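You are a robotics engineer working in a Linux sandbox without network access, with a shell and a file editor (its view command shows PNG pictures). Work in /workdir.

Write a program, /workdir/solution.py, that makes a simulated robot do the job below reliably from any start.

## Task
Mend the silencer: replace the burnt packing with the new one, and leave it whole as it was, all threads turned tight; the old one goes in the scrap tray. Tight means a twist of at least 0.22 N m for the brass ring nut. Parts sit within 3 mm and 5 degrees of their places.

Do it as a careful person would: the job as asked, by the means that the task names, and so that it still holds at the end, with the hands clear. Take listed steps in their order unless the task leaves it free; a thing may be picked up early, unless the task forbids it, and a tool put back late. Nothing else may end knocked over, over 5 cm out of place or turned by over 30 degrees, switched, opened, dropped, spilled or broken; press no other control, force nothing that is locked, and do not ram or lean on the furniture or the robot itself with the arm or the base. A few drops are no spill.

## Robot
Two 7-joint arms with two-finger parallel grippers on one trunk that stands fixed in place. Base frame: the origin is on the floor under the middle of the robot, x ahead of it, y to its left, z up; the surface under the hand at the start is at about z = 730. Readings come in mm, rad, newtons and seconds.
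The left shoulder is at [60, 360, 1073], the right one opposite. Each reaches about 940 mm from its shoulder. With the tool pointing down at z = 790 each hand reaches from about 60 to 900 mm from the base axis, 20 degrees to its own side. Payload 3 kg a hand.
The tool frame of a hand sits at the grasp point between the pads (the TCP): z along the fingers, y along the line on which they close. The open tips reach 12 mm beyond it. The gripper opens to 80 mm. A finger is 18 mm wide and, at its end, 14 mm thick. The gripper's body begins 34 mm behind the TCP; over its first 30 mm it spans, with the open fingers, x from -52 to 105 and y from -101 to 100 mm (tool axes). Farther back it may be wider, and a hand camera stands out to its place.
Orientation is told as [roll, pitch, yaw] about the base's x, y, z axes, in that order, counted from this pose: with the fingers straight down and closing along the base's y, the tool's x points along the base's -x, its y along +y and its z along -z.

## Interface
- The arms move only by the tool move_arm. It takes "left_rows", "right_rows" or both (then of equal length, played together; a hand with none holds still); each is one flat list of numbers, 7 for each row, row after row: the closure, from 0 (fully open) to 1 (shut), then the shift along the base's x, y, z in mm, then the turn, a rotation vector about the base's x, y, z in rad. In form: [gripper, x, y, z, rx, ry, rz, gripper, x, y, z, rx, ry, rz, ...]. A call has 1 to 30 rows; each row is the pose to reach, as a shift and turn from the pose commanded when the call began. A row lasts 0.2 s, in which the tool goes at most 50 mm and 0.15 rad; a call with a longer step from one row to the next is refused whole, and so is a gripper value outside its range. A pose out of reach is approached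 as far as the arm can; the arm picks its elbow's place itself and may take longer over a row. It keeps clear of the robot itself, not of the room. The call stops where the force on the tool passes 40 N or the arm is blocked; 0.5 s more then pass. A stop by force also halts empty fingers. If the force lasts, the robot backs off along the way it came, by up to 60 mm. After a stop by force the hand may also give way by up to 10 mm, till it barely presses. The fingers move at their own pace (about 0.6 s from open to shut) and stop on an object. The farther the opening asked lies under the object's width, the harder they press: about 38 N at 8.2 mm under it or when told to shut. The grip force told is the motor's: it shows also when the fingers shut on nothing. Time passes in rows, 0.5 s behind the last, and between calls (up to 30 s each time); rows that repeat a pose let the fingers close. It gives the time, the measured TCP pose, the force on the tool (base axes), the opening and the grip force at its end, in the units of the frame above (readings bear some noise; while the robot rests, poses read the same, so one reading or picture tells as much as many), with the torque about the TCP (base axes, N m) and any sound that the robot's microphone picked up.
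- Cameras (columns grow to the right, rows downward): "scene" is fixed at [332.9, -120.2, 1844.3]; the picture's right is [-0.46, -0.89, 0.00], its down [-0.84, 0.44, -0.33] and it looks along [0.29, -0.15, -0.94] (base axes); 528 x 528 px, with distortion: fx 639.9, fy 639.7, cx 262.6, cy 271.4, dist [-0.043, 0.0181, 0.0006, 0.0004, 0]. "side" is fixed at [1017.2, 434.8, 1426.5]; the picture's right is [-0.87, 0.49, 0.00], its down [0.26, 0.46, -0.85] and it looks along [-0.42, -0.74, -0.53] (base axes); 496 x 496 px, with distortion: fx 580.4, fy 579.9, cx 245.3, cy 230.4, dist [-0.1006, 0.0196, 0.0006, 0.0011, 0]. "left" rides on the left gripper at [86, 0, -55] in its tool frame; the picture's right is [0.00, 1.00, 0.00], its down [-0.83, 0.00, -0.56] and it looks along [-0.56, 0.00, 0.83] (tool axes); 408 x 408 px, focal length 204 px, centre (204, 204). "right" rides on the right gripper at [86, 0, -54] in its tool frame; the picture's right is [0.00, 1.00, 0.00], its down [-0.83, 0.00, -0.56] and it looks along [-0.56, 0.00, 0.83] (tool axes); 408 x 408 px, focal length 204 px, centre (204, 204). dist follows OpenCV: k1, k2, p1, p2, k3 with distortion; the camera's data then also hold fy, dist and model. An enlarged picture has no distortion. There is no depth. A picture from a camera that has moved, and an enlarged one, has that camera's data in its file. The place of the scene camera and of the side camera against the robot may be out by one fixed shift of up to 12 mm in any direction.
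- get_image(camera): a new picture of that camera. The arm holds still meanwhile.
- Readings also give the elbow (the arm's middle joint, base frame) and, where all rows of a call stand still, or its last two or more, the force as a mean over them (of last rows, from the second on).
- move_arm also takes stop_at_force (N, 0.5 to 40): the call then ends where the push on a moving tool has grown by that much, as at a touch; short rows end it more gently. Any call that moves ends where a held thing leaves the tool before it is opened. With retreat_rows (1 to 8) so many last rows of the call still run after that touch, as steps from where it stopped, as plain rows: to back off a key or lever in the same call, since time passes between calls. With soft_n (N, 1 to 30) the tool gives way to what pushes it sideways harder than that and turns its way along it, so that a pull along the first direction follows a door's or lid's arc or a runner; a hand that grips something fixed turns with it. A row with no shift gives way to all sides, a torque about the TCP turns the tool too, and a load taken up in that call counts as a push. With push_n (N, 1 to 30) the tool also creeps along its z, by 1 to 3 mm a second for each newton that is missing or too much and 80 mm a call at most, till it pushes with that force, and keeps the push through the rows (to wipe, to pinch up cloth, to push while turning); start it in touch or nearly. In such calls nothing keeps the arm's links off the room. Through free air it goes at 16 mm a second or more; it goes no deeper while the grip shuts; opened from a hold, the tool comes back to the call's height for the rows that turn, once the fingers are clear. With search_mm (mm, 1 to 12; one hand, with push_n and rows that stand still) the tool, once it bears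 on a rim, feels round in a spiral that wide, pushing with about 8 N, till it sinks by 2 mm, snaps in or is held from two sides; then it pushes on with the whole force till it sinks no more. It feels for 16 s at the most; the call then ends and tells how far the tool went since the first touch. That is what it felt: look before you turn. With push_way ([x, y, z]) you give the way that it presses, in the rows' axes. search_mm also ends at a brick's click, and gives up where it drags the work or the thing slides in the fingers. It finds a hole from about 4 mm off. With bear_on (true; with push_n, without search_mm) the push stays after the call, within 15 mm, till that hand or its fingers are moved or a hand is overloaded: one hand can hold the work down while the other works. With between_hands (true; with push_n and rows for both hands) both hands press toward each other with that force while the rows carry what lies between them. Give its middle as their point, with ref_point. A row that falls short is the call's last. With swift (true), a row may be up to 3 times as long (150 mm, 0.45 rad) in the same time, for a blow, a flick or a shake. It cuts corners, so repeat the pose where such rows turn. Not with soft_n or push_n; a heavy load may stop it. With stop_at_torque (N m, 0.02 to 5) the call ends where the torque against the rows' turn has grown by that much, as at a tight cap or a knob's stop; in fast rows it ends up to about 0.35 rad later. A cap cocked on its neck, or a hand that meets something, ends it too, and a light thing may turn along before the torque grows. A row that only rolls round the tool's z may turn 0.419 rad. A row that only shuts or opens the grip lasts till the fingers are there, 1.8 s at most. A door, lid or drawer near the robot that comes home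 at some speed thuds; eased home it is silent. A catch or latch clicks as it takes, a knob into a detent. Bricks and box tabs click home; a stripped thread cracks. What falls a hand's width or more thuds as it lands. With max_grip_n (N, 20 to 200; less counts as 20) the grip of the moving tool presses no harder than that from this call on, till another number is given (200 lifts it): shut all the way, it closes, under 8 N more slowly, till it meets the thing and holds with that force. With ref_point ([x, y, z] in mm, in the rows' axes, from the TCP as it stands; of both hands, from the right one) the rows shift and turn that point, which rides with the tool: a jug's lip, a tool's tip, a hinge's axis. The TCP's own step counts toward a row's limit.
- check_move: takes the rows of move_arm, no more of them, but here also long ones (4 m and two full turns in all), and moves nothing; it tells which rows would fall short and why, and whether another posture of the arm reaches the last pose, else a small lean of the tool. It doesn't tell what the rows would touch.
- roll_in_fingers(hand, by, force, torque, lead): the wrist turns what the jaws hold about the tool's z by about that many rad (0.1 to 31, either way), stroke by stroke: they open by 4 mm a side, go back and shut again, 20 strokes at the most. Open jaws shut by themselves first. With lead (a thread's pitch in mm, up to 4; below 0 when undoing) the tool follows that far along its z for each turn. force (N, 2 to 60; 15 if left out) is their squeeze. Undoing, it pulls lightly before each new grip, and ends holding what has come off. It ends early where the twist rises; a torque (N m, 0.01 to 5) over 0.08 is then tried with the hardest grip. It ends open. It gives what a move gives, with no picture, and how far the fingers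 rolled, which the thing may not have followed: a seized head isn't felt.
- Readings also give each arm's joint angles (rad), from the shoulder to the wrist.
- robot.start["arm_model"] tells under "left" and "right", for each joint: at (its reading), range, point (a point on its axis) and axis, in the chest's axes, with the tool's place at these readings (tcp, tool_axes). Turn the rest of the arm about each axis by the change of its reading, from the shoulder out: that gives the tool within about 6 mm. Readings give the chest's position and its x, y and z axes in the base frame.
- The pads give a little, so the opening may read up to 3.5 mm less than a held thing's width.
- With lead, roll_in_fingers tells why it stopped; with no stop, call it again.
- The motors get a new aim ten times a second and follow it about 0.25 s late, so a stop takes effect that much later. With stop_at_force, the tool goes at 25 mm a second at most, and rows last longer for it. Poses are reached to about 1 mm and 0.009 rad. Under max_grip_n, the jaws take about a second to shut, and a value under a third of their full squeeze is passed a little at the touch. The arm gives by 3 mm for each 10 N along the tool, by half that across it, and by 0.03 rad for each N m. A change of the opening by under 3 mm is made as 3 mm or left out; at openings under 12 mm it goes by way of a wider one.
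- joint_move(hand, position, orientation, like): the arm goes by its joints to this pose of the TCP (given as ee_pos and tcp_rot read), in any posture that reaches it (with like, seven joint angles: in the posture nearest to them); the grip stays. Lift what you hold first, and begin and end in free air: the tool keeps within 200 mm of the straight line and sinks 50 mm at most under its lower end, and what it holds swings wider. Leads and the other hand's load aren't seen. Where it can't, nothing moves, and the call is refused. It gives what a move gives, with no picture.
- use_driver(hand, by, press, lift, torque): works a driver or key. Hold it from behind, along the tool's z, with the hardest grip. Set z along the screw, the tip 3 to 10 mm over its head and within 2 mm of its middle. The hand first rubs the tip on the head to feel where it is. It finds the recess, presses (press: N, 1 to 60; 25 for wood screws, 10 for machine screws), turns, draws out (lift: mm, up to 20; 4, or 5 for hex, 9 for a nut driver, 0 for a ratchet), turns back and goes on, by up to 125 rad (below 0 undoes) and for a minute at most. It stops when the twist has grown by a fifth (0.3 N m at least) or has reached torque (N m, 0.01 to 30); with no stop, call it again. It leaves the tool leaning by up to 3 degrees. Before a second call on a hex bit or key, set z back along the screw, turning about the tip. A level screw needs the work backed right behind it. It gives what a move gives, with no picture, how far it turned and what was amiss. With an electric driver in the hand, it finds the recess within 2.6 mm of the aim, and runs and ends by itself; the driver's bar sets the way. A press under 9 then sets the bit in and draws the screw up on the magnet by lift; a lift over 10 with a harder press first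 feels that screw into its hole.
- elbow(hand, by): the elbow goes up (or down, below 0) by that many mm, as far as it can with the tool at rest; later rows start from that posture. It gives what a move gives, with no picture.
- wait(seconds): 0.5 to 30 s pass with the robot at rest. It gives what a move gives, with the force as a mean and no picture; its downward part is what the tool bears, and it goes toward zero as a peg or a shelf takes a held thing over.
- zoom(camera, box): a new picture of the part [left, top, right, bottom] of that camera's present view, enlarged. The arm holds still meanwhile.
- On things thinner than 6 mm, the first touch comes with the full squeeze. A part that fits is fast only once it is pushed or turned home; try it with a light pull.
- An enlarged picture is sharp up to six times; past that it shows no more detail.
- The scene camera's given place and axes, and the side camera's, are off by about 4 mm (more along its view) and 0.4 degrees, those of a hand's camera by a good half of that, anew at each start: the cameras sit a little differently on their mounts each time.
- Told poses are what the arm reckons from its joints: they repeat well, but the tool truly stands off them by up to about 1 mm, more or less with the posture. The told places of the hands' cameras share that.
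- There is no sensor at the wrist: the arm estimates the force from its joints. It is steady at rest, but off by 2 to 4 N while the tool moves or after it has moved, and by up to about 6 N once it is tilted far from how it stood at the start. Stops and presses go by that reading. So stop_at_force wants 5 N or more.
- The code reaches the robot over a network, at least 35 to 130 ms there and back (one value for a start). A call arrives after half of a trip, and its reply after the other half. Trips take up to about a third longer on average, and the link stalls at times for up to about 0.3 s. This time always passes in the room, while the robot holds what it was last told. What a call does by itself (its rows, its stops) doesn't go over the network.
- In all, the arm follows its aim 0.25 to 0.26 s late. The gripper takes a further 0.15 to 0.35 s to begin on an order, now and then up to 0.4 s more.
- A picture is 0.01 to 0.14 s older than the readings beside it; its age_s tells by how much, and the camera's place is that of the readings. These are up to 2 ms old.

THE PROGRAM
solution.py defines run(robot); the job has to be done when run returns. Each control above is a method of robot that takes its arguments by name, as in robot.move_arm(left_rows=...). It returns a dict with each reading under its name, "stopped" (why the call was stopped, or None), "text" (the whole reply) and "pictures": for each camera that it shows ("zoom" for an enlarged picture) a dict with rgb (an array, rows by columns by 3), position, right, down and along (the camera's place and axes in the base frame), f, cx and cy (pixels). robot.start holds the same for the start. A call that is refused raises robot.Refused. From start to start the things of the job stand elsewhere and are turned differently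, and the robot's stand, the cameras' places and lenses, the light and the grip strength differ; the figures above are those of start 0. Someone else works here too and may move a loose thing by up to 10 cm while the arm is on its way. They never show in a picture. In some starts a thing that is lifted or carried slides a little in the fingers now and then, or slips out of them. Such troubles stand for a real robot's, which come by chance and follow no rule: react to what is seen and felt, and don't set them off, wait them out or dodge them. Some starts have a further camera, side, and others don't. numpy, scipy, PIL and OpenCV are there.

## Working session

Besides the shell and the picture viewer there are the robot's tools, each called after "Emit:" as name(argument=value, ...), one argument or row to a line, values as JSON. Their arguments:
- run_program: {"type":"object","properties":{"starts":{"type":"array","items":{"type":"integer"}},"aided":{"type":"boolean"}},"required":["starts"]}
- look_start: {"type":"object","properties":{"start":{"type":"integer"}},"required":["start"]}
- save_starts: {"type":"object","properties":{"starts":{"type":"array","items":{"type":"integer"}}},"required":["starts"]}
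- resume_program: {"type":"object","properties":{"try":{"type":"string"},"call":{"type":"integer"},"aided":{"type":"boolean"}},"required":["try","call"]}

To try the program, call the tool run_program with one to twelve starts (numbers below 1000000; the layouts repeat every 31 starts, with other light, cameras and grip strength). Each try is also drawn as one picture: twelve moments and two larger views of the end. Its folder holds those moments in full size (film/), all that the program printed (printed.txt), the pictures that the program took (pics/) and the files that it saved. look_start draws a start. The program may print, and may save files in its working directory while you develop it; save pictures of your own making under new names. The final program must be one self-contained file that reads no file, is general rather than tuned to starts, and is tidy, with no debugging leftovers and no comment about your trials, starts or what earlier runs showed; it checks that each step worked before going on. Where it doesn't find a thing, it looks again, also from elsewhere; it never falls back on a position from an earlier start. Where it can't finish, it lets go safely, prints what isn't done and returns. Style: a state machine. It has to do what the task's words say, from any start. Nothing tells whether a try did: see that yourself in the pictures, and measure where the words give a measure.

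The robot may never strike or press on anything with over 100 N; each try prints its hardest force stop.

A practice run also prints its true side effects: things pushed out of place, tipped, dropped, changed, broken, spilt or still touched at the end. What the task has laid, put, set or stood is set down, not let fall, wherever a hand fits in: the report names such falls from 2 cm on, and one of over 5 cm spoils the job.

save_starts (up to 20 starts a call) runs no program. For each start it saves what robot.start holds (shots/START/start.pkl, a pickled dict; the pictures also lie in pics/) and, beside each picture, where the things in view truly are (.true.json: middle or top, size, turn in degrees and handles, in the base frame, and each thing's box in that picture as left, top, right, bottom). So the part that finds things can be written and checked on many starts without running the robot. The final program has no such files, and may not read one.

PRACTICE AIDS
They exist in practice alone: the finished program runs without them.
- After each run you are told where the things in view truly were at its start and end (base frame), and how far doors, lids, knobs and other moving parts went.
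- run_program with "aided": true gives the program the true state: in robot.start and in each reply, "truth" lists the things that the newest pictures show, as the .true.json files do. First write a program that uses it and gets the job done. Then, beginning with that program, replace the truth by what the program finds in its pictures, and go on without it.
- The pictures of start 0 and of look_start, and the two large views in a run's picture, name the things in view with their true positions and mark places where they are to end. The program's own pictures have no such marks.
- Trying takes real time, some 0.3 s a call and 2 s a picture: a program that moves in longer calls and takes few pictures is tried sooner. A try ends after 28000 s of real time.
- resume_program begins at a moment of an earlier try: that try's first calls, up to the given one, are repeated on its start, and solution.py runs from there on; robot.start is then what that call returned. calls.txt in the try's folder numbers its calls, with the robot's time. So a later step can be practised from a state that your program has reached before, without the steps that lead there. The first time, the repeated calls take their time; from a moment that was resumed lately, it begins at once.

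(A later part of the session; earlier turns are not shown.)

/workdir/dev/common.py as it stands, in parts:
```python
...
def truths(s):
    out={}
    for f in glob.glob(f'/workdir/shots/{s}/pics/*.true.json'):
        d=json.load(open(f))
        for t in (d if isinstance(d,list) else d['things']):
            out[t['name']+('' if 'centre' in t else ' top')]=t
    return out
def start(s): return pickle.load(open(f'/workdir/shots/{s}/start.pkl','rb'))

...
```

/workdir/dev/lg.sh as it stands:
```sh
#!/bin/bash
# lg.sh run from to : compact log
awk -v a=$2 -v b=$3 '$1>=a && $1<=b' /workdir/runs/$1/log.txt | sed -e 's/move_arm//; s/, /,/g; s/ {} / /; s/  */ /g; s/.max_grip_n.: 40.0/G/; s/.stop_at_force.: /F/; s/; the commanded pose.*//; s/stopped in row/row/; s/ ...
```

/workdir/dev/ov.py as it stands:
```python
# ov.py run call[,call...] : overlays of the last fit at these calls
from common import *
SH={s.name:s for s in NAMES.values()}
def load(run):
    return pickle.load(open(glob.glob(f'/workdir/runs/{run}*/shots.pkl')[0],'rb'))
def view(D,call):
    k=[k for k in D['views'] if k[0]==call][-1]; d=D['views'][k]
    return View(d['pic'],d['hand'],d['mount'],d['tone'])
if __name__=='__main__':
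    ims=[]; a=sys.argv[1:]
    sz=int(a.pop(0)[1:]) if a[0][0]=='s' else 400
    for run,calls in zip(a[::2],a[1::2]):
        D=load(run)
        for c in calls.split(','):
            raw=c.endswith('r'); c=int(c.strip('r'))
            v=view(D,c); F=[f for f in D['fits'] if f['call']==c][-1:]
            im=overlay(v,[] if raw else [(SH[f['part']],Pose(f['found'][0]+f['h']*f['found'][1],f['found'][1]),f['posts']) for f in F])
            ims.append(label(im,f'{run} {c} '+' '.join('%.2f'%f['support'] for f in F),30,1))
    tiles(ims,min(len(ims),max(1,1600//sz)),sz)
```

```bash
cd /workdir/dev; ./lg.sh 020_start19 0 12 260; echo; ./lg.sh 020_start13 105 135 200
```

```text
0 0s == survey None None
1 2s 11 [347.6,240.4,1179.5] [-0.016,0.0,0.03] F [-0.4,-1.0,-0.6] w 79.9 q7 0.171 el [-123.0,330.0,1342.0] row 9: the force on the tool passed its limit at 46 N (the readings are from after the stop) (hand on the other arm)
1 2s !! survey row 9: the force on the tool passed its limit at 46 N (the readings are from after the
1 2s !! setback the arm was stopped: row 9: the force on the tool passed its limit at 46 N (the readings are from after the stop) (hand on the other arm)
1 2s == recover None None
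1 2s == survey None None
2 4s 4 [342.6,228.6,1179.6] [-0.042,0.016,0.045] F [0.4,-0.1,0.6] w 79.9 q7 0.202 el [-123.0,332.0,1342.0] row 3: the force on the tool passed its limit at 61 N (the readings are from after the stop) (hand on the other arm)
2 4s !! survey row 3: the force on the tool passed its limit at 61 N (the readings are from after the 
2 4s !! setback the arm was stopped: row 3: the force on the tool passed its limit at 61 N (the readings are from after the stop) (hand on the other arm)
2 4s == recover None None
2 4s == survey None None
3 4s 3 [337.9,219.3,1180.2] [-0.032,0.009,0.042] F [0.4,-0.6,0.1] w 79.9 q7 0.225 el [-126.0,333.0,1340.0] row 2: the force on the tool passed its limit at 54 N (the readings are from after the stop) (hand on the other arm)
3 4s !! survey row 2: the force on the tool passed its limit at 54 N (the readings are from after the 
3 4s !! setback the arm was stopped: row 2: the force on the tool passed its limit at 54 N (the readings are from after the stop) (hand on the other arm)
3 4s == recover None None
3 4s == survey None None
4 6s 3 [333.8,209.3,1180.9] [-0.04,0.005,0.033] F [10.8,31.9,2.1] w 79.9 q7 0.237 el [-128.0,335.0,1339.0] 
5 8s 9 [326.5,-221.7,1174.7] [0.077,-0.023,0.057] F [-0.6,1.2,-1.2] w 79.9 q7 0.52 el [-82.0,-493.0,1335.0] 
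8 10s 4 [326.8,-221.8,1175.0] [0.075,-0.023,0.058] F [1.4,-1.8,-0.2] w 79.9 q7 0.515 el [-83.0,-491.0,1336.0] 
9 12s 11 [630.1,332.7,1079.4] [0.007,0.0,-0.047] F [0.2,0.9,-0.2] w 79.9 q7 0.017 el [162.0,359.0,1383.0] 
11 12s fit ring nut sup 0.88 n 310 [750.5,321.6,734.2] lean 0.0 ERR [-2.5,-0.4,4.2] 0 tint 0.91
11 12s == calibrate None None
12 17s 17 [750.9,322.4,1005.0] [0.009,-0.003,1.841] F [0.6,1.3,-1.2] w 79.9 q7 1.918 el [285.0,355.0,1309.0] 

105 351s 7 {F25.0} [759.5,-304.4,1046.4] [-0.002,0.955,2.7] F [-0.8,-0.6,-2.3] w 49.6 q7 -1.335 el [226.0,-321.0,1351.0] 
106 351s fit burnt packing sup 0.96 n 192 [760.1,-303.8,1002.3] lean 0.4 ERR [0.1,1.2,0.3] 0 tint 0.98
106 351s fit burnt packing sup 0.97 n 191 [760.1,-303.5,1002.3] lean 0.1 ERR [0.1,1.5,0.3] 0 tint 0.98
106 351s == carry burnt packing tray
108 351s !! INJECT burnt packing carry from [626.0,-247.0,886.0]
108 357s 16 [625.6,-246.8,886.2] [-0.005,0.956,2.555] F [0.8,0.1,-2.9] w 0.0 q7 -0.649 el [221.0,-278.0,1345.0] INJECTED DROP 
108 357s !! setback the arm was stopped: INJECTED DROP
108 357s == recover burnt packing tray
109 359s wait 0 {'seconds': 1.5} [625.6,-246.8,886.2] [-0.005,0.956,2.555] F [1.0,0.3,-3.0] w 0.0 q7 -0.649 el [221.0,-278.0,1345.0] 
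110 361s 8 [626.2,-246.9,936.1] [-0.005,0.956,2.555] F [-0.4,0.2,-4.2] w 0.0 q7 -0.796 el [193.0,-298.0,1365.0] 
111 363s 1 {G} [626.2,-246.8,936.1] [-0.005,0.956,2.555] F [-0.3,0.1,-4.4] w 80.0 q7 -0.796 el [193.0,-298.0,1365.0] 
111 363s == decide burnt packing tray
111 363s == search burnt packing tray
112 368s 23 [528.2,-266.2,1081.2] [0.004,-0.003,0.201] F [1.9,0.4,-2.7] w 80.0 q7 0.038 el [75.0,-373.0,1399.0] 
113 368s fit burnt packing sup 0.93 n 371 [671.8,-267.9,788.6] lean 0.7 ERR [2.8,1.1,-1.4] 0 tint 1.00
114 373s 9 [670.0,-265.3,916.7] [0.0,0.002,0.155] F [0.9,-0.1,-4.4] w 80.0 q7 -0.101 el [251.0,-300.0,1331.0] 
116 373s fit burnt packing sup 0.89 n 365 [669.9,-267.7,790.6] lean 0.2 ERR [0.9,1.3,0.6] 0 tint 0.99
116 373s fit burnt packing sup 0.88 n 365 [669.9,-267.7,790.5] lean 0.0 ERR [0.9,1.3,0.5] 0 tint 0.99
117 373s == decide burnt packing tray
117 373s == reach burnt packing tray
120 382s 1 {G} [669.9,-265.3,916.8] [0.0,0.002,0.155] F [0.9,-0.2,-4.4] w 72.0 q7 -0.101 el [251.0,-300.0,1331.0] 
121 384s 3 [669.9,-267.6,908.5] [0.0,0.002,0.155] F [1.6,1.0,-1.6] w 72.0 q7 -0.108 el [254.0,-300.0,1329.0] 
122 385s 6 {F7.0} [670.0,-267.6,891.1] [0.0,0.002,0.155] F [0.6,-0.4,0.8] w 72.0 q7 -0.115 el [261.0,-298.0,1323.0] 
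123 385s fit burnt packing sup 0.89 n 351 [669.5,-267.9,790.5] lean 0.2 ERR [0.5,1.1,0.5] 0 tint 0.94
123 385s fit burnt packing sup 0.90 n 349 [669.5,-267.9,790.4] lean 0.0 ERR [0.5,1.1,0.4] 0 tint 0.94
123 385s == grasp burnt packing tray
124 387s 3 [670.0,-267.6,891.1] [0.0,0.002,0.155] F [0.3,-0.5,0.5] w 72.0 q7 -0.115 el [261.0,-298.0,1323.0] 
125 392s 25 {F7.0} [670.1,-268.4,833.8] [0.0,0.002,0.155] F [-0.4,0.7,0.4] w 72.0 q7 -0.14 el [286.0,-291.0,1298.0] 
126 394s 1 {G} [670.1,-268.4,834.0] [0.0,0.002,0.155] F [-0.4,1.1,0.5] w 49.6 q7 -0.14 el [286.0,-291.0,1298.0] 
126 394s == lift burnt packing tray
127 398s 13 {F25.0} [669.5,-268.8,885.7] [0.0,0.002,0.155] F [0.6,0.9,-3.8] w 49.6 q7 -0.115 el [263.0,-298.0,1321.0] 
128 398s fit burnt packing sup 0.87 n 298 [669.0,-267.6,842.1] lean 0.2 ERR [0.0,1.4,0.1] 0 tint 0.94
128 398s fit burnt packing sup 0.81 n 297 [669.1,-267.6,842.1] lean 0.0 ERR [0.1,1.4,0.1] 0 tint 0.94
128 398s == carry burnt packing tray
130 400s 5 [627.8,-248.0,885.3] [0.004,0.012,0.114] F [3.4,0.1,-4.2] w 49.6 q7 -0.021 el [239.0,-297.0,1339.0] 
130 400s == align burnt packing tray
131 400s fit burnt packing sup 0.90 n 297 [627.1,-246.8,842.1] lean 0.5 ERR [0.1,1.2,0.1] 1 tint 0.97
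131 400s fit burnt packing sup 0.89 n 297 [627.1,-246.8,842.1] lean 0.4 ERR [0.1,1.2,0.1] 1 tint 0.97
133 403s 3 [627.7,-247.9,885.2] [0.004,0.012,0.114] F [3.2,0.3,-4.3] w 49.6 q7 -0.021 el [239.0,-297.0,1339.0] 
133 403s == set_down burnt packing tray
134 408s 24 {F7.0} [627.8,-247.0,834.0] [0.004,0.012,0.114] F [2.4,0.4,1.0] w 49.6 q7 -0.045 el [264.0,-288.0,1317.0] row 23: TOUCH
134 408s == release burnt packing tray
135 409s 1 {G} [627.7,-247.0,834.0] [0.004,0.012,0.114] F [2.4,0.3,1.1] w 72.4 q7 -0.047 el [264.0,-288.0,1317.0] 
```

View /workdir/runs/020_start19/film.png

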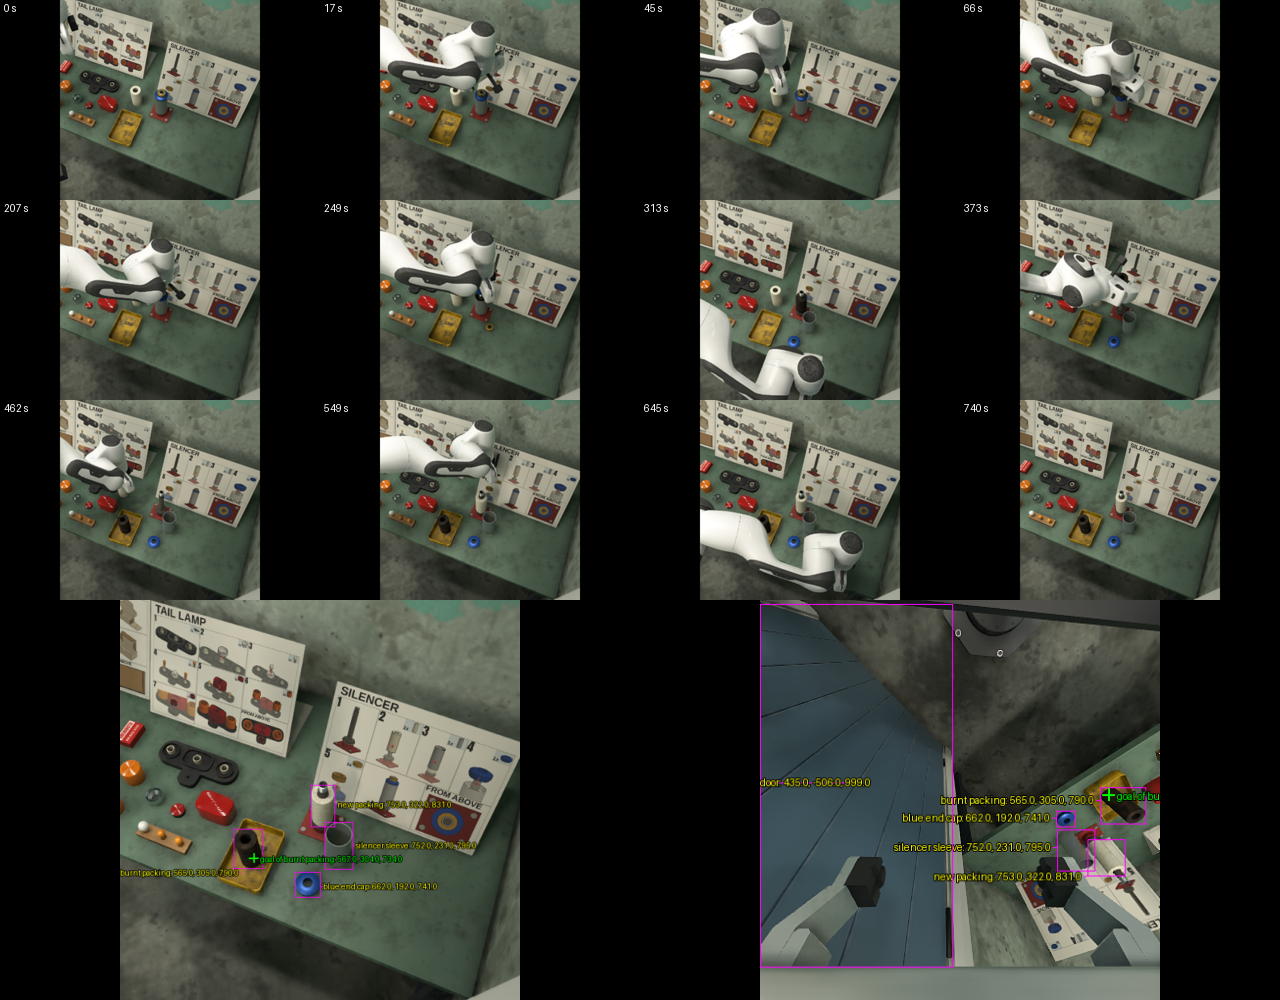

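```bash
cd /workdir/dev; ls ../runs/020_start13; grep -n "== " ../runs/020_start13/log.txt | awk '{print $1,$4,$5,$6,$7}' | cut -d: -f2 | sed -n '88,130p' | tr '\n' ';'; echo; grep "roll_in" ../runs/020_start13/log.txt | sed -n '1,12p' | cut -c1-420
python3 - <<'E'
from common import *
for s in range(40):
    d=start(s); print(s,np.round(d['left_ee_pos']),np.round(d['right_ee_pos']),np.round(d['left_tcp_rot'],1),np.round(d['right_tcp_rot'],1),np.round(d['left_elbow']),np.round(d['right_elbow']), truths(s)['brass ring nut']['centre'][:2])
E
```

```text
calls.txt
film
film.png
log.txt
pics
printed.txt
shots.pkl
solution.py
251 lift end cap tube;253 carry end cap tube;255 align end cap tube;258 set_down end cap tube;259 release end cap tube;262 decide end cap tube;262 reach ring nut tube;268 grasp ring nut tube;271 lift ring nut tube;273 carry ring nut tube;275 align ring nut tube;277 set_down ring nut tube;278 release ring nut tube;281 decide ring nut tube;281 tighten ring nut tube;307 unscrew ring nut bench;312 lift ring nut bench;314 carry ring nut bench;317 align ring nut bench;319 set_down ring nut bench;320 release ring nut bench;323 decide ring nut bench;323 reach ring nut tube;329 grasp ring nut tube;332 lift ring nut tube;334 carry ring nut tube;336 align ring nut tube;338 set_down ring nut tube;339 release ring nut tube;342 decide ring nut tube;342 tighten ring nut tube;368 unscrew ring nut bench;373 lift ring nut bench;375 carry ring nut bench;378 align ring nut bench;380 set_down ring nut bench;381 release ring nut bench;384 decide ring nut bench;384 reach ring nut tube;390 grasp ring nut tube;393 lift ring nut tube;395 carry ring nut tube;397 align ring nut tube;
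33 119s    roll_in_fingers 0 {'hand': 'right', 'by': -12.566370614359172, 'force': 30, 'lead': -1.5} [759.9, -304.8, 927.5] [-0.002, 0.005, 2.191] F [0.1, 0.6, -3.9] w 54.4 q7 -1.958 el [313.0, -386.0, 1278.0]  ['fingers rolled: -12.566', 'strokes: 6']
36 179s    roll_in_fingers 0 {'hand': 'right', 'by': -12.566370614359172, 'force': 30, 'lead': -1.5} [759.9, -304.5, 930.1] [0.007, -0.002, 2.213] F [2.5, 0.0, -3.6] w 54.2 q7 -1.984 el [313.0, -385.0, 1277.0]  ['fingers rolled: -12.566', 'strokes: 5']
39 196s    roll_in_fingers 0 {'hand': 'right', 'by': -12.566370614359172, 'force': 30, 'lead': -1.5} [760.9, -305.0, 935.8] [0.0, 0.0, -2.505] F [1.3, 0.6, -5.9] w 35.2 q7 -3.444 el [315.0, -421.0, 1267.0] it has come off its thread and is still held ['fingers rolled: -4.712', 'strokes: 2']
286 742s    roll_in_fingers 0 {'hand': 'right', 'by': 12.566370614359172, 'force': 30, 'lead': 1.5, 'torque': 0.38} [759.7, -305.1, 929.2] [0.0, 0.007, -0.484] F [1.8, 0.9, -2.8] w 52.4 q7 0.501 el [308.0, -323.0, 1282.0]  ['fingers rolled: 12.566', 'strokes: 5']
289 791s    roll_in_fingers 0 {'hand': 'right', 'by': 12.566370614359172, 'force': 30, 'lead': 1.5, 'torque': 0.38} [760.1, -304.6, 928.2] [-0.005, 0.0, -0.473] F [1.1, 0.7, -1.4] w 53.6 q7 0.52 el [309.0, -329.0, 1282.0]  ['fingers rolled: 12.566', 'strokes: 5']
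292 842s    roll_in_fingers 0 {'hand': 'right', 'by': 12.566370614359172, 'force': 30, 'lead': 1.5, 'torque': 0.38} [760.3, -305.6, 928.8] [0.0, -0.002, -0.482] F [3.5, 0.3, -1.4] w 53.6 q7 0.529 el [309.0, -331.0, 1283.0]  ['fingers rolled: 12.566', 'strokes: 5']
295 892s    roll_in_fingers 0 {'hand': 'right', 'by': 12.566370614359172, 'force': 30, 'lead': 1.5, 'torque': 0.38} [759.9, -305.2, 928.5] [0.005, -0.002, -0.485] F [2.5, 0.3, -2.6] w 53.6 q7 0.531 el [308.0, -332.0, 1284.0]  ['fingers rolled: 12.566', 'strokes: 5']
298 942s    roll_in_fingers 0 {'hand': 'right', 'by': 12.566370614359172, 'force': 30, 'lead': 1.5, 'torque': 0.38} [759.3, -304.6, 928.1] [0.0, -0.004, -0.484] F [1.5, -0.4, -1.6] w 52.4 q7 0.534 el [308.0, -331.0, 1284.0]  ['fingers rolled: 12.566', 'strokes: 5']
301 992s    roll_in_fingers 0 {'hand': 'right', 'by': 12.566370614359172, 'force': 30, 'lead': 1.5, 'torque': 0.38} [759.9, -304.7, 927.8] [0.002, -0.002, -0.48] F [0.9, 1.7, -1.3] w 53.6 q7 0.531 el [308.0, -332.0, 1283.0]  ['fingers rolled: 12.566', 'strokes: 5']
304 1042s    roll_in_fingers 0 {'hand': 'right', 'by': 12.566370614359172, 'force': 30, 'lead': 1.5, 'torque': 0.38} [760.4, -304.6, 928.7] [-0.007, -0.002, -0.483] F [-0.1, 0.7, -3.1] w 52.4 q7 0.539 el [309.0, -331.0, 1282.0]  ['fingers rolled: 12.566', 'strokes: 5']
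312 1063s    roll_in_fingers 0 {'hand': 'right', 'by': -12.566370614359172, 'force': 30, 'lead': -1.5} [760.8, -303.8, 929.7] [0.002, 0.003, -2.505] F [0.3, 1.7, -3.7] w 35.2 q7 -3.428 el [317.0, -424.0, 1264.0] it has come off its thread and is still held ['fingers rolled: -4.712', 'strokes: 2']
347 1175s    roll_in_fingers 0 {'hand': 'right', 'by': 12.566370614359172, 'force': 30, 'lead': 1.5, 'torque': 0.38} [759.2, -305.4, 928.4] [0.002, 0.003, -0.478] F [1.5, -0.3, -3.3] w 53.8 q7 0.52 el [308.0, -331.0, 1283.0]  ['fingers rolled: 12.566', 'strokes: 5']
0 [ 626.  111. 1134.] [ 542. -375. 1106.] [0. 0. 0.] [-0.  0.  0.] [ 188.  308. 1369.] [  71. -361. 1399.] [760.0, -255.0]
1 [ 334.   30. 1175.] [ 368. -431. 1154.] [ 0.  0. -0.] [0. 0. 0.] [  10.  385. 1395.] [-105. -342. 1354.] [760.0, -305.0]
2 [ 496.  441. 1206.] [ 650. -102. 1134.] [0. 0. 0.] [-0.  0.  0.] [  23.  358. 1397.] [ 213. -300. 1355.] [788.0, 286.0]
3 [ 597.   82. 1197.] [ 456. -388. 1186.] [-0.  0.  0.] [0. 0. 0.] [ 173.  305. 1375.] [ -25. -361. 1388.] [760.0, -255.0]
4 [ 448.  526. 1166.] [ 484.   20. 1128.] [0. 0. 0.] [0. 0. 0.] [   4.  342. 1394.] [ 130. -299. 1386.] [753.0, 322.0]
5 [ 582.   -7. 1126.] [ 431. -415. 1179.] [0. 0. 0.] [0. 0. 0.] [ 192.  273. 1359.] [ -46. -353. 1382.] [760.0, -305.0]
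6 [ 485.   -7. 1199.] [ 411. -346. 1128.] [0. 0. 0.] [0. 0. 0.] [ 122.  307. 1389.] [ -68. -367. 1373.] [760.0, -305.0]
7 [ 560.   43. 1150.] [ 502. -360. 1114.] [0. 0. 0.] [0. 0. 0.] [ 156.  303. 1380.] [  29. -361. 1398.] [760.0, -255.0]
8 [ 408.  436. 1114.] [ 552.  -14. 1216.] [0. 0. 0.] [0. 0. 0.] [ -60.  343. 1376.] [ 163. -291. 1375.] [753.0, 322.0]
9 [ 476.  458. 1190.] [ 540.  -80. 1159.] [0. 0. 0.] [0. 0. 0.] [   7.  354. 1395.] [ 125. -321. 1391.] [824.0, 251.0]
10 [ 597.   57. 1183.] [ 515. -385. 1215.] [0. 0. 0.] [0. 0. 0.] [ 181.  298. 1370.] [  36. -363. 1399.] [760.0, -305.0]
11 [ 335.   29. 1143.] [ 463. -446. 1170.] [ 0. -0.  0.] [0. 0. 0.] [  18.  387. 1396.] [  -7. -353. 1393.] [760.0, -305.0]
12 [ 484.   28. 1162.] [ 384. -399. 1156.] [ 0.  0. -0.] [ 0. -0.  0.] [ 105.  322. 1394.] [ -96. -361. 1360.] [760.0, -305.0]
13 [ 333.   46. 1143.] [ 441. -421. 1184.] [0. 0. 0.] [0. 0. 0.] [   7.  396. 1393.] [ -35. -354. 1385.] [760.0, -305.0]
14 [ 594.   -8. 1142.] [ 520. -418. 1121.] [0. 0. 0.] [ 0. -0.  0.] [ 201.  269. 1353.] [  49. -360. 1399.] [760.0, -305.0]
15 [ 526.   20. 1154.] [ 356. -374. 1127.] [0. 0. 0.] [ 0. -0. -0.] [ 139.  304. 1385.] [-126. -363. 1342.] [760.0, -305.0]
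16 [ 484.   32. 1122.] [ 401. -394. 1110.] [0. 0. 0.] [0. 0. 0.] [ 107.  321. 1394.] [ -74. -353. 1371.] [760.0, -255.0]
17 [ 514.    6. 1124.] [ 426. -331. 1144.] [0. 0. 0.] [ 0.  0. -0.] [ 138.  300. 1385.] [ -53. -356. 1379.] [760.0, -255.0]
18 [ 553.   87. 1166.] [ 511. -380. 1204.] [0. 0. 0.] [0. 0. 0.] [ 133.  320. 1389.] [  31. -362. 1398.] [760.0, -255.0]
19 [ 471.  497. 1180.] [ 333.   46. 1163.] [0. 0. 0.] [0. 0. 0.] [  12.  352. 1396.] [  57. -347. 1399.] [753.0, 322.0]
20 [ 484.   20. 1163.] [ 557. -419. 1108.] [0. 0. 0.] [0. 0. 0.] [ 109.  319. 1393.] [  89. -364. 1398.] [760.0, -305.0]
21 [ 476.   94. 1175.] [ 498. -472. 1144.] [0. 0. 0.] [0. 0. 0.] [  67.  345. 1399.] [  35. -356. 1399.] [760.0, -255.0]
22 [ 523.   -3. 1183.] [ 441. -469. 1113.] [0. 0. 0.] [ 0. -0. -0.] [ 147.  295. 1381.] [ -16. -341. 1390.] [760.0, -305.0]
23 [ 485.   13. 1108.] [ 412. -340. 1113.] [0. 0. 0.] [0. 0. 0.] [ 118.  312. 1391.] [ -64. -361. 1375.] [760.0, -305.0]
24 [ 484.   31. 1191.] [ 480. -365. 1216.] [0. 0. 0.] [0. 0. 0.] [ 103.  324. 1395.] [  -0. -364. 1394.] [760.0, -305.0]
25 [ 597.   30. 1121.] [ 389. -368. 1188.] [0. 0. 0.] [ 0. -0.  0.] [ 191.  284. 1362.] [ -91. -371. 1362.] [760.0, -255.0]
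26 [ 393.  508. 1133.] [ 334.   35. 1178.] [0. 0. 0.] [-0.  0.  0.] [ -46.  317. 1379.] [  51. -353. 1399.] [753.0, 322.0]
27 [ 530.    3. 1214.] [ 447. -406. 1156.] [0. 0. 0.] [ 0.  0. -0.] [ 151.  294. 1380.] [ -30. -356. 1387.] [760.0, -305.0]
28 [ 555.   31. 1143.] [ 436. -458. 1173.] [0. 0. 0.] [0. 0. 0.] [ 158.  299. 1379.] [ -31. -347. 1386.] [760.0, -305.0]
29 [ 421.  397. 1160.] [ 549.   44. 1172.] [ 0.  0. -0.] [0. 0. 0.] [ -58.  359. 1377.] [ 182. -265. 1361.] [788.0, 286.0]
30 [ 597.   26. 1192.] [ 519. -392. 1128.] [ 0. -0. -0.] [0. 0. 0.] [ 192.  283. 1362.] [  44. -360. 1399.] [760.0, -255.0]
31 [ 600.   30. 1111.] [ 448. -374. 1112.] [0. 0. 0.] [0. 0. 0.] [ 194.  283. 1361.] [ -26. -356. 1388.] [760.0, -255.0]
32 [ 605.   40. 1133.] [ 468. -428. 1178.] [0. 0. 0.] [0. 0. 0.] [ 193.  288. 1362.] [  -7. -355. 1393.] [760.0, -305.0]
33 [ 469.  347. 1170.] [ 542.    8. 1157.] [-0.  0.  0.] [0. 0. 0.] [ -11.  366. 1392.] [ 162. -286. 1374.] [788.0, 286.0]
34 [ 332.   48. 1155.] [ 386. -389. 1174.] [-0.  0.  0.] [ 0.  0. -0.] [  -0.  394. 1392.] [ -93. -364. 1361.] [760.0, -255.0]
35 [ 436.  466. 1145.] [ 534.    2. 1152.] [0. 0. 0.] [0. 0. 0.] [ -29.  349. 1387.] [ 154. -292. 1378.] [753.0, 322.0]
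36 [ 548.   -5. 1154.] [ 429. -447. 1139.] [0. 0. 0.] [0. 0. 0.] [ 164.  285. 1373.] [ -39. -344. 1384.] [760.0, -305.0]
37 [ 626.   32. 1148.] [ 433. -452. 1201.] [0. 0. 0.] [0. 0. 0.] [ 212.  277. 1350.] [ -35. -348. 1385.] [760.0, -305.0]
38 [ 593.  102. 1140.] [ 392. -375. 1214.] [-0.  0.  0.] [0. 0. 0.] [ 163.  313. 1379.] [ -84. -371. 1366.] [760.0, -255.0]
39 [ 312.  436. 1198.] [ 484.   34. 1139.] [ 0.  0. -0.] [0. 0. 0.] [-149.  334. 1323.] [ 134. -293. 1384.] [753.0, 322.0]
```

```bash
cd /workdir/dev; ./lg.sh 020_start13 262 286 170 | grep -v check_move; ./lg.sh 020_start11 260 275 170 | tail -22; grep "fit ring nut" ../runs/020_start13/log.txt | sed -n 1,14p | cut -c1-140
```

```text
262 652s fit end cap sup 0.88 n 136 [760.1,-303.8,900.6] lean 0.2 ERR [0.1,1.2,0.6] 0 tint 1.00
262 652s fit end cap sup 0.63 n 206 [760.1,-303.8,903.6] lean 179.8 ERR [0.1,1.2,3.6] 0 tint 0.99
262 652s fit end cap sup 0.85 n 136 [760.0,-303.8,900.7] lean 0.0 ERR [-0.0,1.2,0.7] 0 tint 1.00
262 652s == decide end cap tube
262 652s == reach ring nut tube
265 656s 1 {G} [761.2,-304.6,962.1] [0.002,-0.201,0.087] F [0.4,0.3,-2.7] w 58.0 q7 -0.08 el [278.0,-325.0,1314.0] 
266 658s 7 [649.7,-409.5,893.6] [0.002,-0.004,0.18] F [0.7,0.8,-2.7] w 58.0 q7 -0.346 el [252.0,-354.0,1337.0] 
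267 664s 23 {F7.0} [650.1,-409.6,789.9] [0.002,-0.002,0.18] F [1.7,0.8,-1.1] w 58.0 q7 -0.387 el [304.0,-353.0,1290.0] 
268 664s fit ring nut sup 0.79 n 169 [650.3,-409.7,737.4] lean 0.5 ERR [0.3,1.3,0.4] 180 tint 1.00
268 664s fit ring nut sup 0.81 n 169 [650.0,-409.7,737.7] lean 0.0 ERR [0.0,1.3,0.7] 180 tint 1.00
268 664s == grasp ring nut tube
269 665s 3 [650.2,-409.5,790.0] [0.002,-0.002,0.18] F [2.0,1.0,-1.1] w 58.0 q7 -0.387 el [304.0,-353.0,1290.0] 
270 670s 21 {F7.0} [649.9,-409.2,745.3] [0.002,-0.002,0.18] F [0.7,0.7,0.1] w 58.0 q7 -0.4 el [326.0,-355.0,1263.0] 
271 671s 1 {G} [649.9,-409.1,745.4] [0.0,-0.004,0.18] F [0.7,1.3,0.8] w 34.4 q7 -0.4 el [326.0,-355.0,1263.0] 
271 671s == lift ring nut tube
272 674s 14 {F25.0} [650.0,-409.7,801.1] [0.002,-0.002,0.18] F [1.9,1.7,-4.3] w 34.4 q7 -0.379 el [299.0,-354.0,1296.0] 
273 674s fit ring nut sup 0.78 n 116 [649.9,-408.5,792.9] lean 0.3 ERR [0.9,1.5,-0.1] 179 tint 1.00
273 674s fit ring nut sup 0.79 n 116 [649.8,-408.5,793.0] lean 0.2 ERR [0.8,1.5,-0.0] 179 tint 1.00
273 674s == carry ring nut tube
275 679s 16 [760.1,-304.4,962.7] [-0.002,-0.007,0.084] F [-0.2,-0.1,-2.6] w 34.4 q7 -0.063 el [298.0,-322.0,1293.0] 
275 679s == align ring nut tube
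276 679s fit ring nut sup 0.85 n 115 [760.7,-303.4,954.6] lean 0.5 ERR [0.7,1.6,0.6] 180 tint 1.00
276 679s fit ring nut sup 0.83 n 115 [760.5,-303.4,954.8] lean 0.2 ERR [0.5,1.6,0.8] 180 tint 1.00
277 680s 3 [759.0,-304.4,963.2] [-0.003,-0.007,0.084] F [0.9,1.9,-2.2] w 34.4 q7 -0.063 el [297.0,-322.0,1294.0] 
277 680s == set_down ring nut tube
278 684s 16 {F7.0} [760.0,-304.4,930.0] [-0.003,-0.007,0.084] F [0.1,-0.1,-2.2] w 34.4 q7 -0.08 el [306.0,-317.0,1283.0] 
278 684s == release ring nut tube
279 685s 1 {G} [760.0,-304.5,930.1] [-0.003,-0.007,0.084] F [0.0,-0.2,-1.4] w 57.6 q7 -0.08 el [306.0,-317.0,1283.0] 
279 685s SLID brass ring nut [0.0,-1.0,8.0] [0.0,-0.0,12.0] at [ 760. -305. 918.] tilt 180 release
280 687s 8 [759.1,-304.6,980.3] [-0.003,-0.007,0.084] F [2.0,0.1,-3.3] w 57.6 q7 -0.07 el [293.0,-320.0,1298.0] 
281 687s fit ring nut sup 0.83 n 149 [760.2,-303.2,918.6] lean 0.2 ERR [0.2,1.8,0.6] 180 tint 0.71
281 687s fit ring nut sup 0.82 n 148 [760.1,-303.2,918.7] lean 0.0 ERR [0.1,1.8,0.7] 180 tint 0.70
281 687s == decide ring nut tube
281 687s == tighten ring nut tube
282 693s 22 [759.7,-303.0,963.8] [-0.002,0.002,2.672] F [0.4,0.2,-0.4] w 57.6 q7 -2.501 el [302.0,-369.0,1292.0] 
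283 694s 1 {G} [759.7,-303.0,963.9] [-0.002,0.002,2.672] F [0.3,0.4,-0.2] w 57.6 q7 -2.499 el [302.0,-369.0,1292.0] 
284 697s 15 {F7.0} [760.1,-303.3,932.1] [-0.002,0.002,2.672] F [1.8,-1.3,-1.4] w 57.6 q7 -2.492 el [311.0,-370.0,1282.0] 
285 698s 3 [760.1,-303.3,929.0] [-0.002,0.002,2.672] F [1.3,-0.2,0.5] w 57.6 q7 -2.492 el [312.0,-370.0,1281.0] 
286 742s roll_in_fingers 0 {'hand': 'right','by': 12.566370614359172,'force': 30,'lead': 1.5,'torque': 0.38} [759.7,-305.1,929.2] [0.0,0.007,-0.484] F [1.8,0.9,-2.8] w 52
260 723s 15 {F7.0} [760.9,-304.5,929.9] [0.0,-0.005,0.077] F [-3.6,1.4,6.0] w 35.4 q7 0.017 el [310.0,-345.0,1283.0] 
260 723s == release ring nut tube
261 725s 1 {G} [760.9,-304.5,929.9] [0.0,-0.005,0.077] F [-0.4,0.9,2.1] w 57.4 q7 0.017 el [309.0,-345.0,1283.0] 
262 727s 8 [761.1,-304.8,976.9] [0.0,-0.005,0.077] F [-2.0,0.6,1.2] w 57.4 q7 0.016 el [298.0,-346.0,1296.0] 
263 727s fit ring nut sup 0.89 n 169 [759.6,-305.2,924.0] lean 0.2 ERR [-0.4,-0.2,0.0] 0 tint 1.00
263 727s fit ring nut sup 0.87 n 169 [759.6,-305.2,924.1] lean 0.0 ERR [-0.4,-0.2,0.1] 0 tint 1.00
263 727s == decide ring nut tube
263 727s == tighten ring nut tube
264 732s 22 [760.4,-305.6,962.6] [0.002,0.002,2.662] F [-0.9,0.4,0.5] w 57.4 q7 -2.416 el [306.0,-394.0,1285.0] 
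265 733s 1 {G} [760.4,-305.6,962.8] [0.002,0.002,2.662] F [-1.1,0.6,0.6] w 57.4 q7 -2.416 el [306.0,-394.0,1285.0] 
266 737s 16 {F7.0} [760.4,-305.5,930.2] [0.002,0.002,2.662] F [-1.5,0.8,1.9] w 57.4 q7 -2.403 el [314.0,-396.0,1275.0] 
267 738s 3 [760.4,-305.3,927.1] [0.002,0.002,2.662] F [0.0,-0.7,2.1] w 57.4 q7 -2.402 el [315.0,-396.0,1274.0] 
268 781s roll_in_fingers 0 {'hand': 'right','by': 12.566370614359172,'force': 30,'lead': 1.5,'torque': 0.38} [759.7,-304.3,923.4] [-0.006,0.005,-0.477] F [-1.2,0.9,2.0] w
269 787s 27 [759.4,-305.5,931.6] [0.0,0.0,2.66] F [-2.2,0.5,0.0] w 54.5 q7 -2.398 el [313.0,-398.0,1276.0] 
270 788s 3 [759.5,-305.4,927.4] [0.0,0.0,2.66] F [-1.2,0.9,0.2] w 54.5 q7 -2.396 el [314.0,-398.0,1274.0] 
271 830s roll_in_fingers 0 {'hand': 'right','by': 12.566370614359172,'force': 30,'lead': 1.5,'torque': 0.38} [759.2,-304.4,923.5] [-0.003,0.012,-0.494] F [-1.0,1.6,0.1] w
272 836s 27 [759.7,-304.8,931.8] [-0.003,-0.002,2.667] F [-1.2,1.8,0.4] w 54.5 q7 -2.403 el [313.0,-399.0,1276.0] 
273 837s 3 [759.8,-304.9,927.9] [-0.003,-0.001,2.665] F [-2.1,-0.1,2.1] w 54.5 q7 -2.402 el [314.0,-399.0,1274.0] 
274 852s roll_in_fingers 0 {'hand': 'right','by': 12.566370614359172,'force': 30,'lead': 1.5,'torque': 0.38} [759.7,-304.5,927.2] [0.0,-0.002,3.044] F [-1.1,1.4,-0.3] w 5
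275 853s 5 [760.0,-305.4,931.6] [-0.002,-0.002,2.667] F [-1.2,1.0,-1.2] w 54.5 q7 -2.403 el [313.0,-398.0,1275.0] 
8 8s      fit ring nut sup 0.95 n 245 [758.5, -304.4, 729.3] lean 0.0 ERR [-1.5, 0.6, -0.7] 0 tint 0.78
17 26s      fit ring nut sup 0.92 n 1068 [760.2, -303.7, 729.9] lean 0.0 ERR [0.2, 1.3, -0.1] 0 tint 0.94 mount [-1.696, 1.038, 0.277, -0.00
22 36s      fit ring nut sup 0.92 n 1002 [760.2, -303.7, 730.9] lean 0.0 ERR [0.2, 1.3, 0.9] 0 tint 0.94 mount [-1.72, 1.067, -0.774, -0.001
41 198s      fit ring nut sup 0.97 n 117 [760.5, -303.9, 953.9] lean 0.1 ERR [0.5, 1.1, 0.9] 0 tint 1.00
41 198s      fit ring nut sup 0.94 n 117 [760.6, -303.8, 954.0] lean 0.0 ERR [0.6, 1.2, 1.0] 0 tint 1.00
49 218s      fit ring nut sup 0.98 n 177 [650.2, -409.4, 738.3] lean 0.9 ERR [0.2, 1.6, 1.3] 180 tint 1.00
53 229s      fit ring nut sup 0.83 n 177 [650.4, -409.6, 737.3] lean 0.3 ERR [0.4, 1.4, 0.3] 180 tint 1.00
53 229s      fit ring nut sup 0.81 n 177 [650.2, -409.6, 737.4] lean 0.0 ERR [0.2, 1.4, 0.4] 180 tint 1.00
268 664s      fit ring nut sup 0.79 n 169 [650.3, -409.7, 737.4] lean 0.5 ERR [0.3, 1.3, 0.4] 180 tint 1.00
268 664s      fit ring nut sup 0.81 n 169 [650.0, -409.7, 737.7] lean 0.0 ERR [0.0, 1.3, 0.7] 180 tint 1.00
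273 674s      fit ring nut sup 0.78 n 116 [649.9, -408.5, 792.9] lean 0.3 ERR [0.9, 1.5, -0.1] 179 tint 1.00
273 674s      fit ring nut sup 0.79 n 116 [649.8, -408.5, 793.0] lean 0.2 ERR [0.8, 1.5, -0.0] 179 tint 1.00
276 679s      fit ring nut sup 0.85 n 115 [760.7, -303.4, 954.6] lean 0.5 ERR [0.7, 1.6, 0.6] 180 tint 1.00
276 679s      fit ring nut sup 0.83 n 115 [760.5, -303.4, 954.8] lean 0.2 ERR [0.5, 1.6, 0.8] 180 tint 1.00
```

```bash
cd /workdir/dev; python3 ov.py s500 020_start13 41r,53r,268r,281r 020_start11 263r 020_start13 276r
```

```text
(no output)
```

View /workdir/dev/t.png

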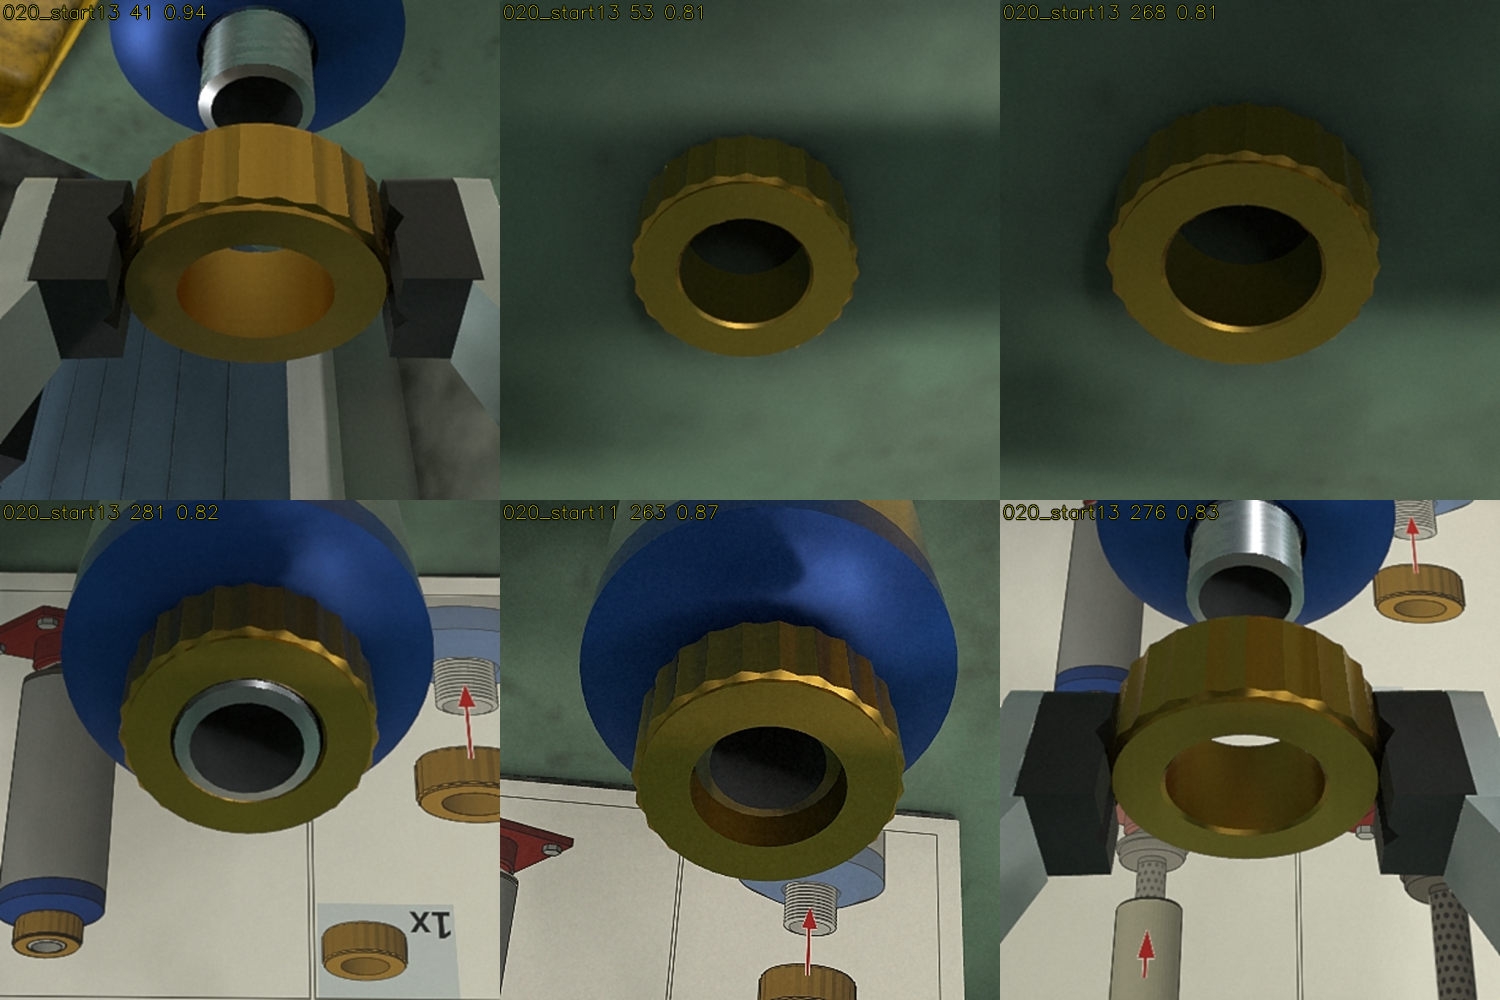

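```bash
cd /workdir/dev; ./lg.sh 020_start18 249 300 170 | grep -v "check_move\|{G}" | cut -c1-150
```

```text
249 611s !! INJECT end cap carry from [773.0,-323.0,950.0]
249 616s 17 [773.2,-323.0,950.0] [0.0,0.011,0.077] F [-2.8,-0.3,-1.4] w 0.0 q7 -0.188 el [312.0,-296.0,1271.0] INJECTED DROP 
249 616s !! SLID blue end cap [-2.0,-0.0,3.0] [-5.0,-13.0,191.0] at [ 777. -336. 759.] tilt 90 carry
249 616s !! setback the arm was stopped: INJECTED DROP
249 616s == recover end cap tube
250 618s wait 0 {'seconds': 1.5} [773.2,-323.0,950.0] [0.0,0.011,0.077] F [-2.8,-0.2,-1.4] w 0.0 q7 -0.188 el [312.0,-296.0,1271.0] 
251 620s 8 [772.1,-323.6,999.6] [0.0,0.011,0.077] F [-1.7,-0.8,-0.8] w 0.0 q7 -0.173 el [302.0,-301.0,1284.0] 
252 621s == decide end cap tube
252 621s == search end cap tube
253 623s 6 [672.6,-327.8,1079.9] [0.005,-0.005,0.052] F [-2.6,-0.9,-0.9] w 80.0 q7 -0.082 el [199.0,-325.0,1366.0] 
254 623s fit end cap sup 0.68 n 170 [779.0,-335.2,757.5] lean 90.9 ERR [2.0,0.8,-1.5] 90 tint 0.90
255 628s 8 [779.7,-340.2,941.1] [0.003,0.002,0.03] F [-2.3,-0.1,-0.6] w 80.0 q7 -0.178 el [319.0,-300.0,1263.0] 
256 629s 4 {F7.0} [779.8,-340.3,933.7] [0.003,0.002,0.03] F [-2.6,-1.0,1.9] w 80.0 q7 -0.18 el [320.0,-299.0,1261.0] 
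258 629s fit end cap sup 0.72 n 130 [776.4,-333.1,758.8] lean 89.8 ERR [-0.6,2.9,-0.2] 90 tint 1.00
258 629s fit end cap sup 0.98 n 130 [776.9,-336.0,758.1] lean 90.2 ERR [-0.1,-0.0,-0.9] 90 tint 1.00
259 629s == decide end cap tube
259 629s == reach end cap tube
263 636s 16 [775.7,-333.2,896.6] [0.005,0.862,-1.494] F [-2.4,-0.4,0.1] w 80.0 q7 0.916 el [357.0,-374.0,1209.0] 
264 640s 16 {F7.0} [775.7,-333.3,831.5] [0.005,0.862,-1.492] F [-2.7,0.1,1.1] w 80.0 q7 0.864 el [370.0,-377.0,1174.0] 
265 640s fit end cap sup 0.95 n 154 [776.4,-336.0,758.3] lean 90.1 ERR [-0.6,0.0,-0.7] 90 tint 0.99
265 640s fit end cap sup 0.56 n 193 [776.2,-333.1,758.3] lean 89.9 ERR [-0.8,2.9,-0.7] 90 tint 0.60
265 640s == grasp end cap tube
266 642s 3 [775.7,-333.3,831.6] [0.005,0.862,-1.492] F [-2.7,0.0,1.1] w 80.0 q7 0.864 el [370.0,-377.0,1174.0] 
267 648s 30 {F7.0} [775.7,-333.0,757.6] [0.005,0.862,-1.492] F [-2.4,-1.2,0.6] w 80.0 q7 0.819 el [382.0,-379.0,1124.0] 
268 649s 2 {F7.0} [775.6,-332.9,757.6] [0.005,0.862,-1.492] F [-2.5,-1.2,0.8] w 80.0 q7 0.819 el [382.0,-379.0,1124.0] 
269 651s == lift end cap tube
270 654s 13 {F25.0} [775.7,-333.1,812.0] [0.005,0.862,-1.492] F [-2.0,-1.1,-2.0] w 56.0 q7 0.848 el [374.0,-377.0,1162.0] 
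271 654s fit end cap sup 0.98 n 140 [775.0,-336.1,812.4] lean 89.9 ERR [-1.0,0.9,-0.6] 90 tint 0.80
271 654s fit end cap sup 0.99 n 140 [774.8,-336.2,812.5] lean 90.1 ERR [-1.2,0.8,-0.5] 90 tint 0.83
271 654s == carry end cap tube
273 661s 28 [758.4,-254.1,954.2] [0.005,-0.709,0.377] F [-1.1,-1.9,-0.3] w 56.0 q7 -1.281 el [267.0,-298.0,1318.0] 
273 661s == align end cap tube
274 661s fit end cap sup 0.99 n 137 [756.9,-253.8,957.4] lean 179.9 ERR [-1.1,0.2,-0.6] 180 tint 0.70
274 661s fit end cap sup 0.99 n 137 [756.9,-253.9,957.4] lean 179.8 ERR [-1.1,0.1,-0.6] 180 tint 0.70
274 661s == lift end cap tube
275 662s 3 {F25.0} [758.4,-254.0,954.5] [0.005,-0.709,0.377] F [-1.4,-1.7,-0.4] w 56.0 q7 -1.281 el [267.0,-298.0,1318.0] 
276 662s fit end cap sup 0.99 n 141 [756.9,-253.6,957.6] lean 179.9 ERR [-1.1,0.4,-0.4] 180 tint 0.70
276 662s fit end cap sup 0.99 n 137 [757.0,-253.6,957.7] lean 179.8 ERR [-1.0,0.4,-0.3] 180 tint 0.70
276 662s == carry end cap tube
278 664s 3 [760.0,-255.4,953.2] [0.005,-0.709,0.377] F [-1.9,-1.9,0.1] w 56.0 q7 -1.285 el [269.0,-298.0,1317.0] 
278 664s == align end cap tube
279 664s fit end cap sup 0.99 n 137 [758.3,-255.1,956.3] lean 179.9 ERR [-1.7,-0.1,-0.7] 180 tint 0.70
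279 664s fit end cap sup 0.99 n 137 [758.3,-255.2,956.4] lean 179.8 ERR [-1.7,-0.2,-0.6] 180 tint 0.70
280 666s 3 [760.0,-255.4,953.2] [0.005,-0.709,0.377] F [-1.9,-1.8,0.2] w 56.0 q7 -1.285 el [269.0,-298.0,1317.0] 
280 666s == set_down end cap tube
281 670s 19 {F7.0} [760.2,-254.5,912.4] [0.007,-0.708,0.377] F [-0.8,-1.5,0.3] w 56.0 q7 -1.47 el [290.0,-302.0,1298.0] 
281 670s == release end cap tube
282 671s SLID blue end cap [-2.0,-0.0,-3.0] [6.0,-0.0,6.0] at [ 760. -255. 904.] tilt 180 release
283 673s 8 [760.3,-254.8,962.2] [0.005,-0.708,0.377] F [-1.4,-0.7,-0.8] w 78.8 q7 -1.239 el [265.0,-299.0,1320.0] 
284 673s fit end cap sup 0.63 n 207 [758.5,-254.6,904.1] lean 177.9 ERR [-1.5,0.4,0.1] 180 tint 1.00
284 673s fit end cap sup 0.63 n 139 [758.4,-254.7,900.3] lean 0.6 ERR [-1.6,0.3,-3.7] 180 tint 0.99
284 673s fit end cap sup 0.59 n 139 [758.5,-254.6,900.4] lean 0.0 ERR [-1.5,0.4,-3.6] 180 tint 0.99
284 673s == decide end cap tube
284 673s == reach ring nut tube
288 680s 10 [683.5,-394.7,891.8] [0.007,-0.002,-0.052] F [-0.9,-1.1,0.3] w 58.0 q7 -0.3 el [277.0,-287.0,1306.0] 
289 685s 23 {F7.0} [683.9,-394.6,788.6] [0.007,-0.002,-0.052] F [-1.1,-0.4,-0.1] w 58.0 q7 -0.386 el [319.0,-278.0,1254.0] 
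290 685s fit ring nut sup 0.90 n 167 [684.6,-394.3,736.7] lean 0.7 ERR [-1.4,-0.3,-0.3] 0 tint 1.00
290 685s fit ring nut sup 0.87 n 167 [684.2,-394.2,737.1] lean 0.0 ERR [-1.8,-0.2,0.1] 0 tint 1.00
290 685s == grasp ring nut tube
291 687s 3 [683.9,-394.5,788.6] [0.007,-0.002,-0.052] F [-1.1,-0.4,-0.1] w 58.0 q7 -0.386 el [319.0,-278.0,1254.0] 
292 692s 21 {F7.0} [683.7,-395.1,742.5] [0.007,-0.002,-0.052] F [-1.8,-0.2,0.1] w 58.0 q7 -0.412 el [337.0,-280.0,1227.0] 
293 693s == lift ring nut tube
294 696s 13 {F25.0} [683.7,-394.2,796.4] [0.007,-0.002,-0.052] F [-2.2,-1.3,-2.4] w 34.4 q7 -0.384 el [316.0,-277.0,1258.0] 
295 696s fit ring nut sup 0.98 n 110 [684.6,-394.2,790.8] lean 0.6 ERR [-1.4,-0.2,-0.2] 0 tint 1.00
295 696s fit ring nut sup 0.92 n 110 [684.1,-394.1,791.1] lean 0.4 ERR [-1.9,-0.1,0.1] 0 tint 1.00
295 696s == carry ring nut tube
297 700s 16 [757.0,-255.3,958.2] [0.011,0.007,0.173] F [-2.1,-1.8,-1.8] w 34.4 q7 -0.244 el [294.0,-257.0,1276.0] 
297 700s == align ring nut tube
298 700s fit ring nut sup 0.97 n 115 [757.5,-254.0,952.6] lean 0.1 ERR [-1.5,1.0,-0.4] 1 tint 1.00
298 700s fit ring nut sup 0.97 n 116 [757.5,-254.0,952.6] lean 0.2 ERR [-1.5,1.0,-0.4] 1 tint 1.00
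299 702s 3 [757.6,-256.4,958.1] [0.011,0.007,0.173] F [-2.6,-0.5,-1.5] w 34.4 q7 -0.246 el [295.0,-258.0,1276.0] 
299 702s == set_down ring nut tube
300 705s 15 {F7.0} [757.9,-255.6,929.4] [0.011,0.007,0.173] F [-1.5,-1.3,0.2] w 34.4 q7 -0.253 el [301.0,-255.0,1267.0] row 15: TOUCH
300 705s == release ring nut tube
```

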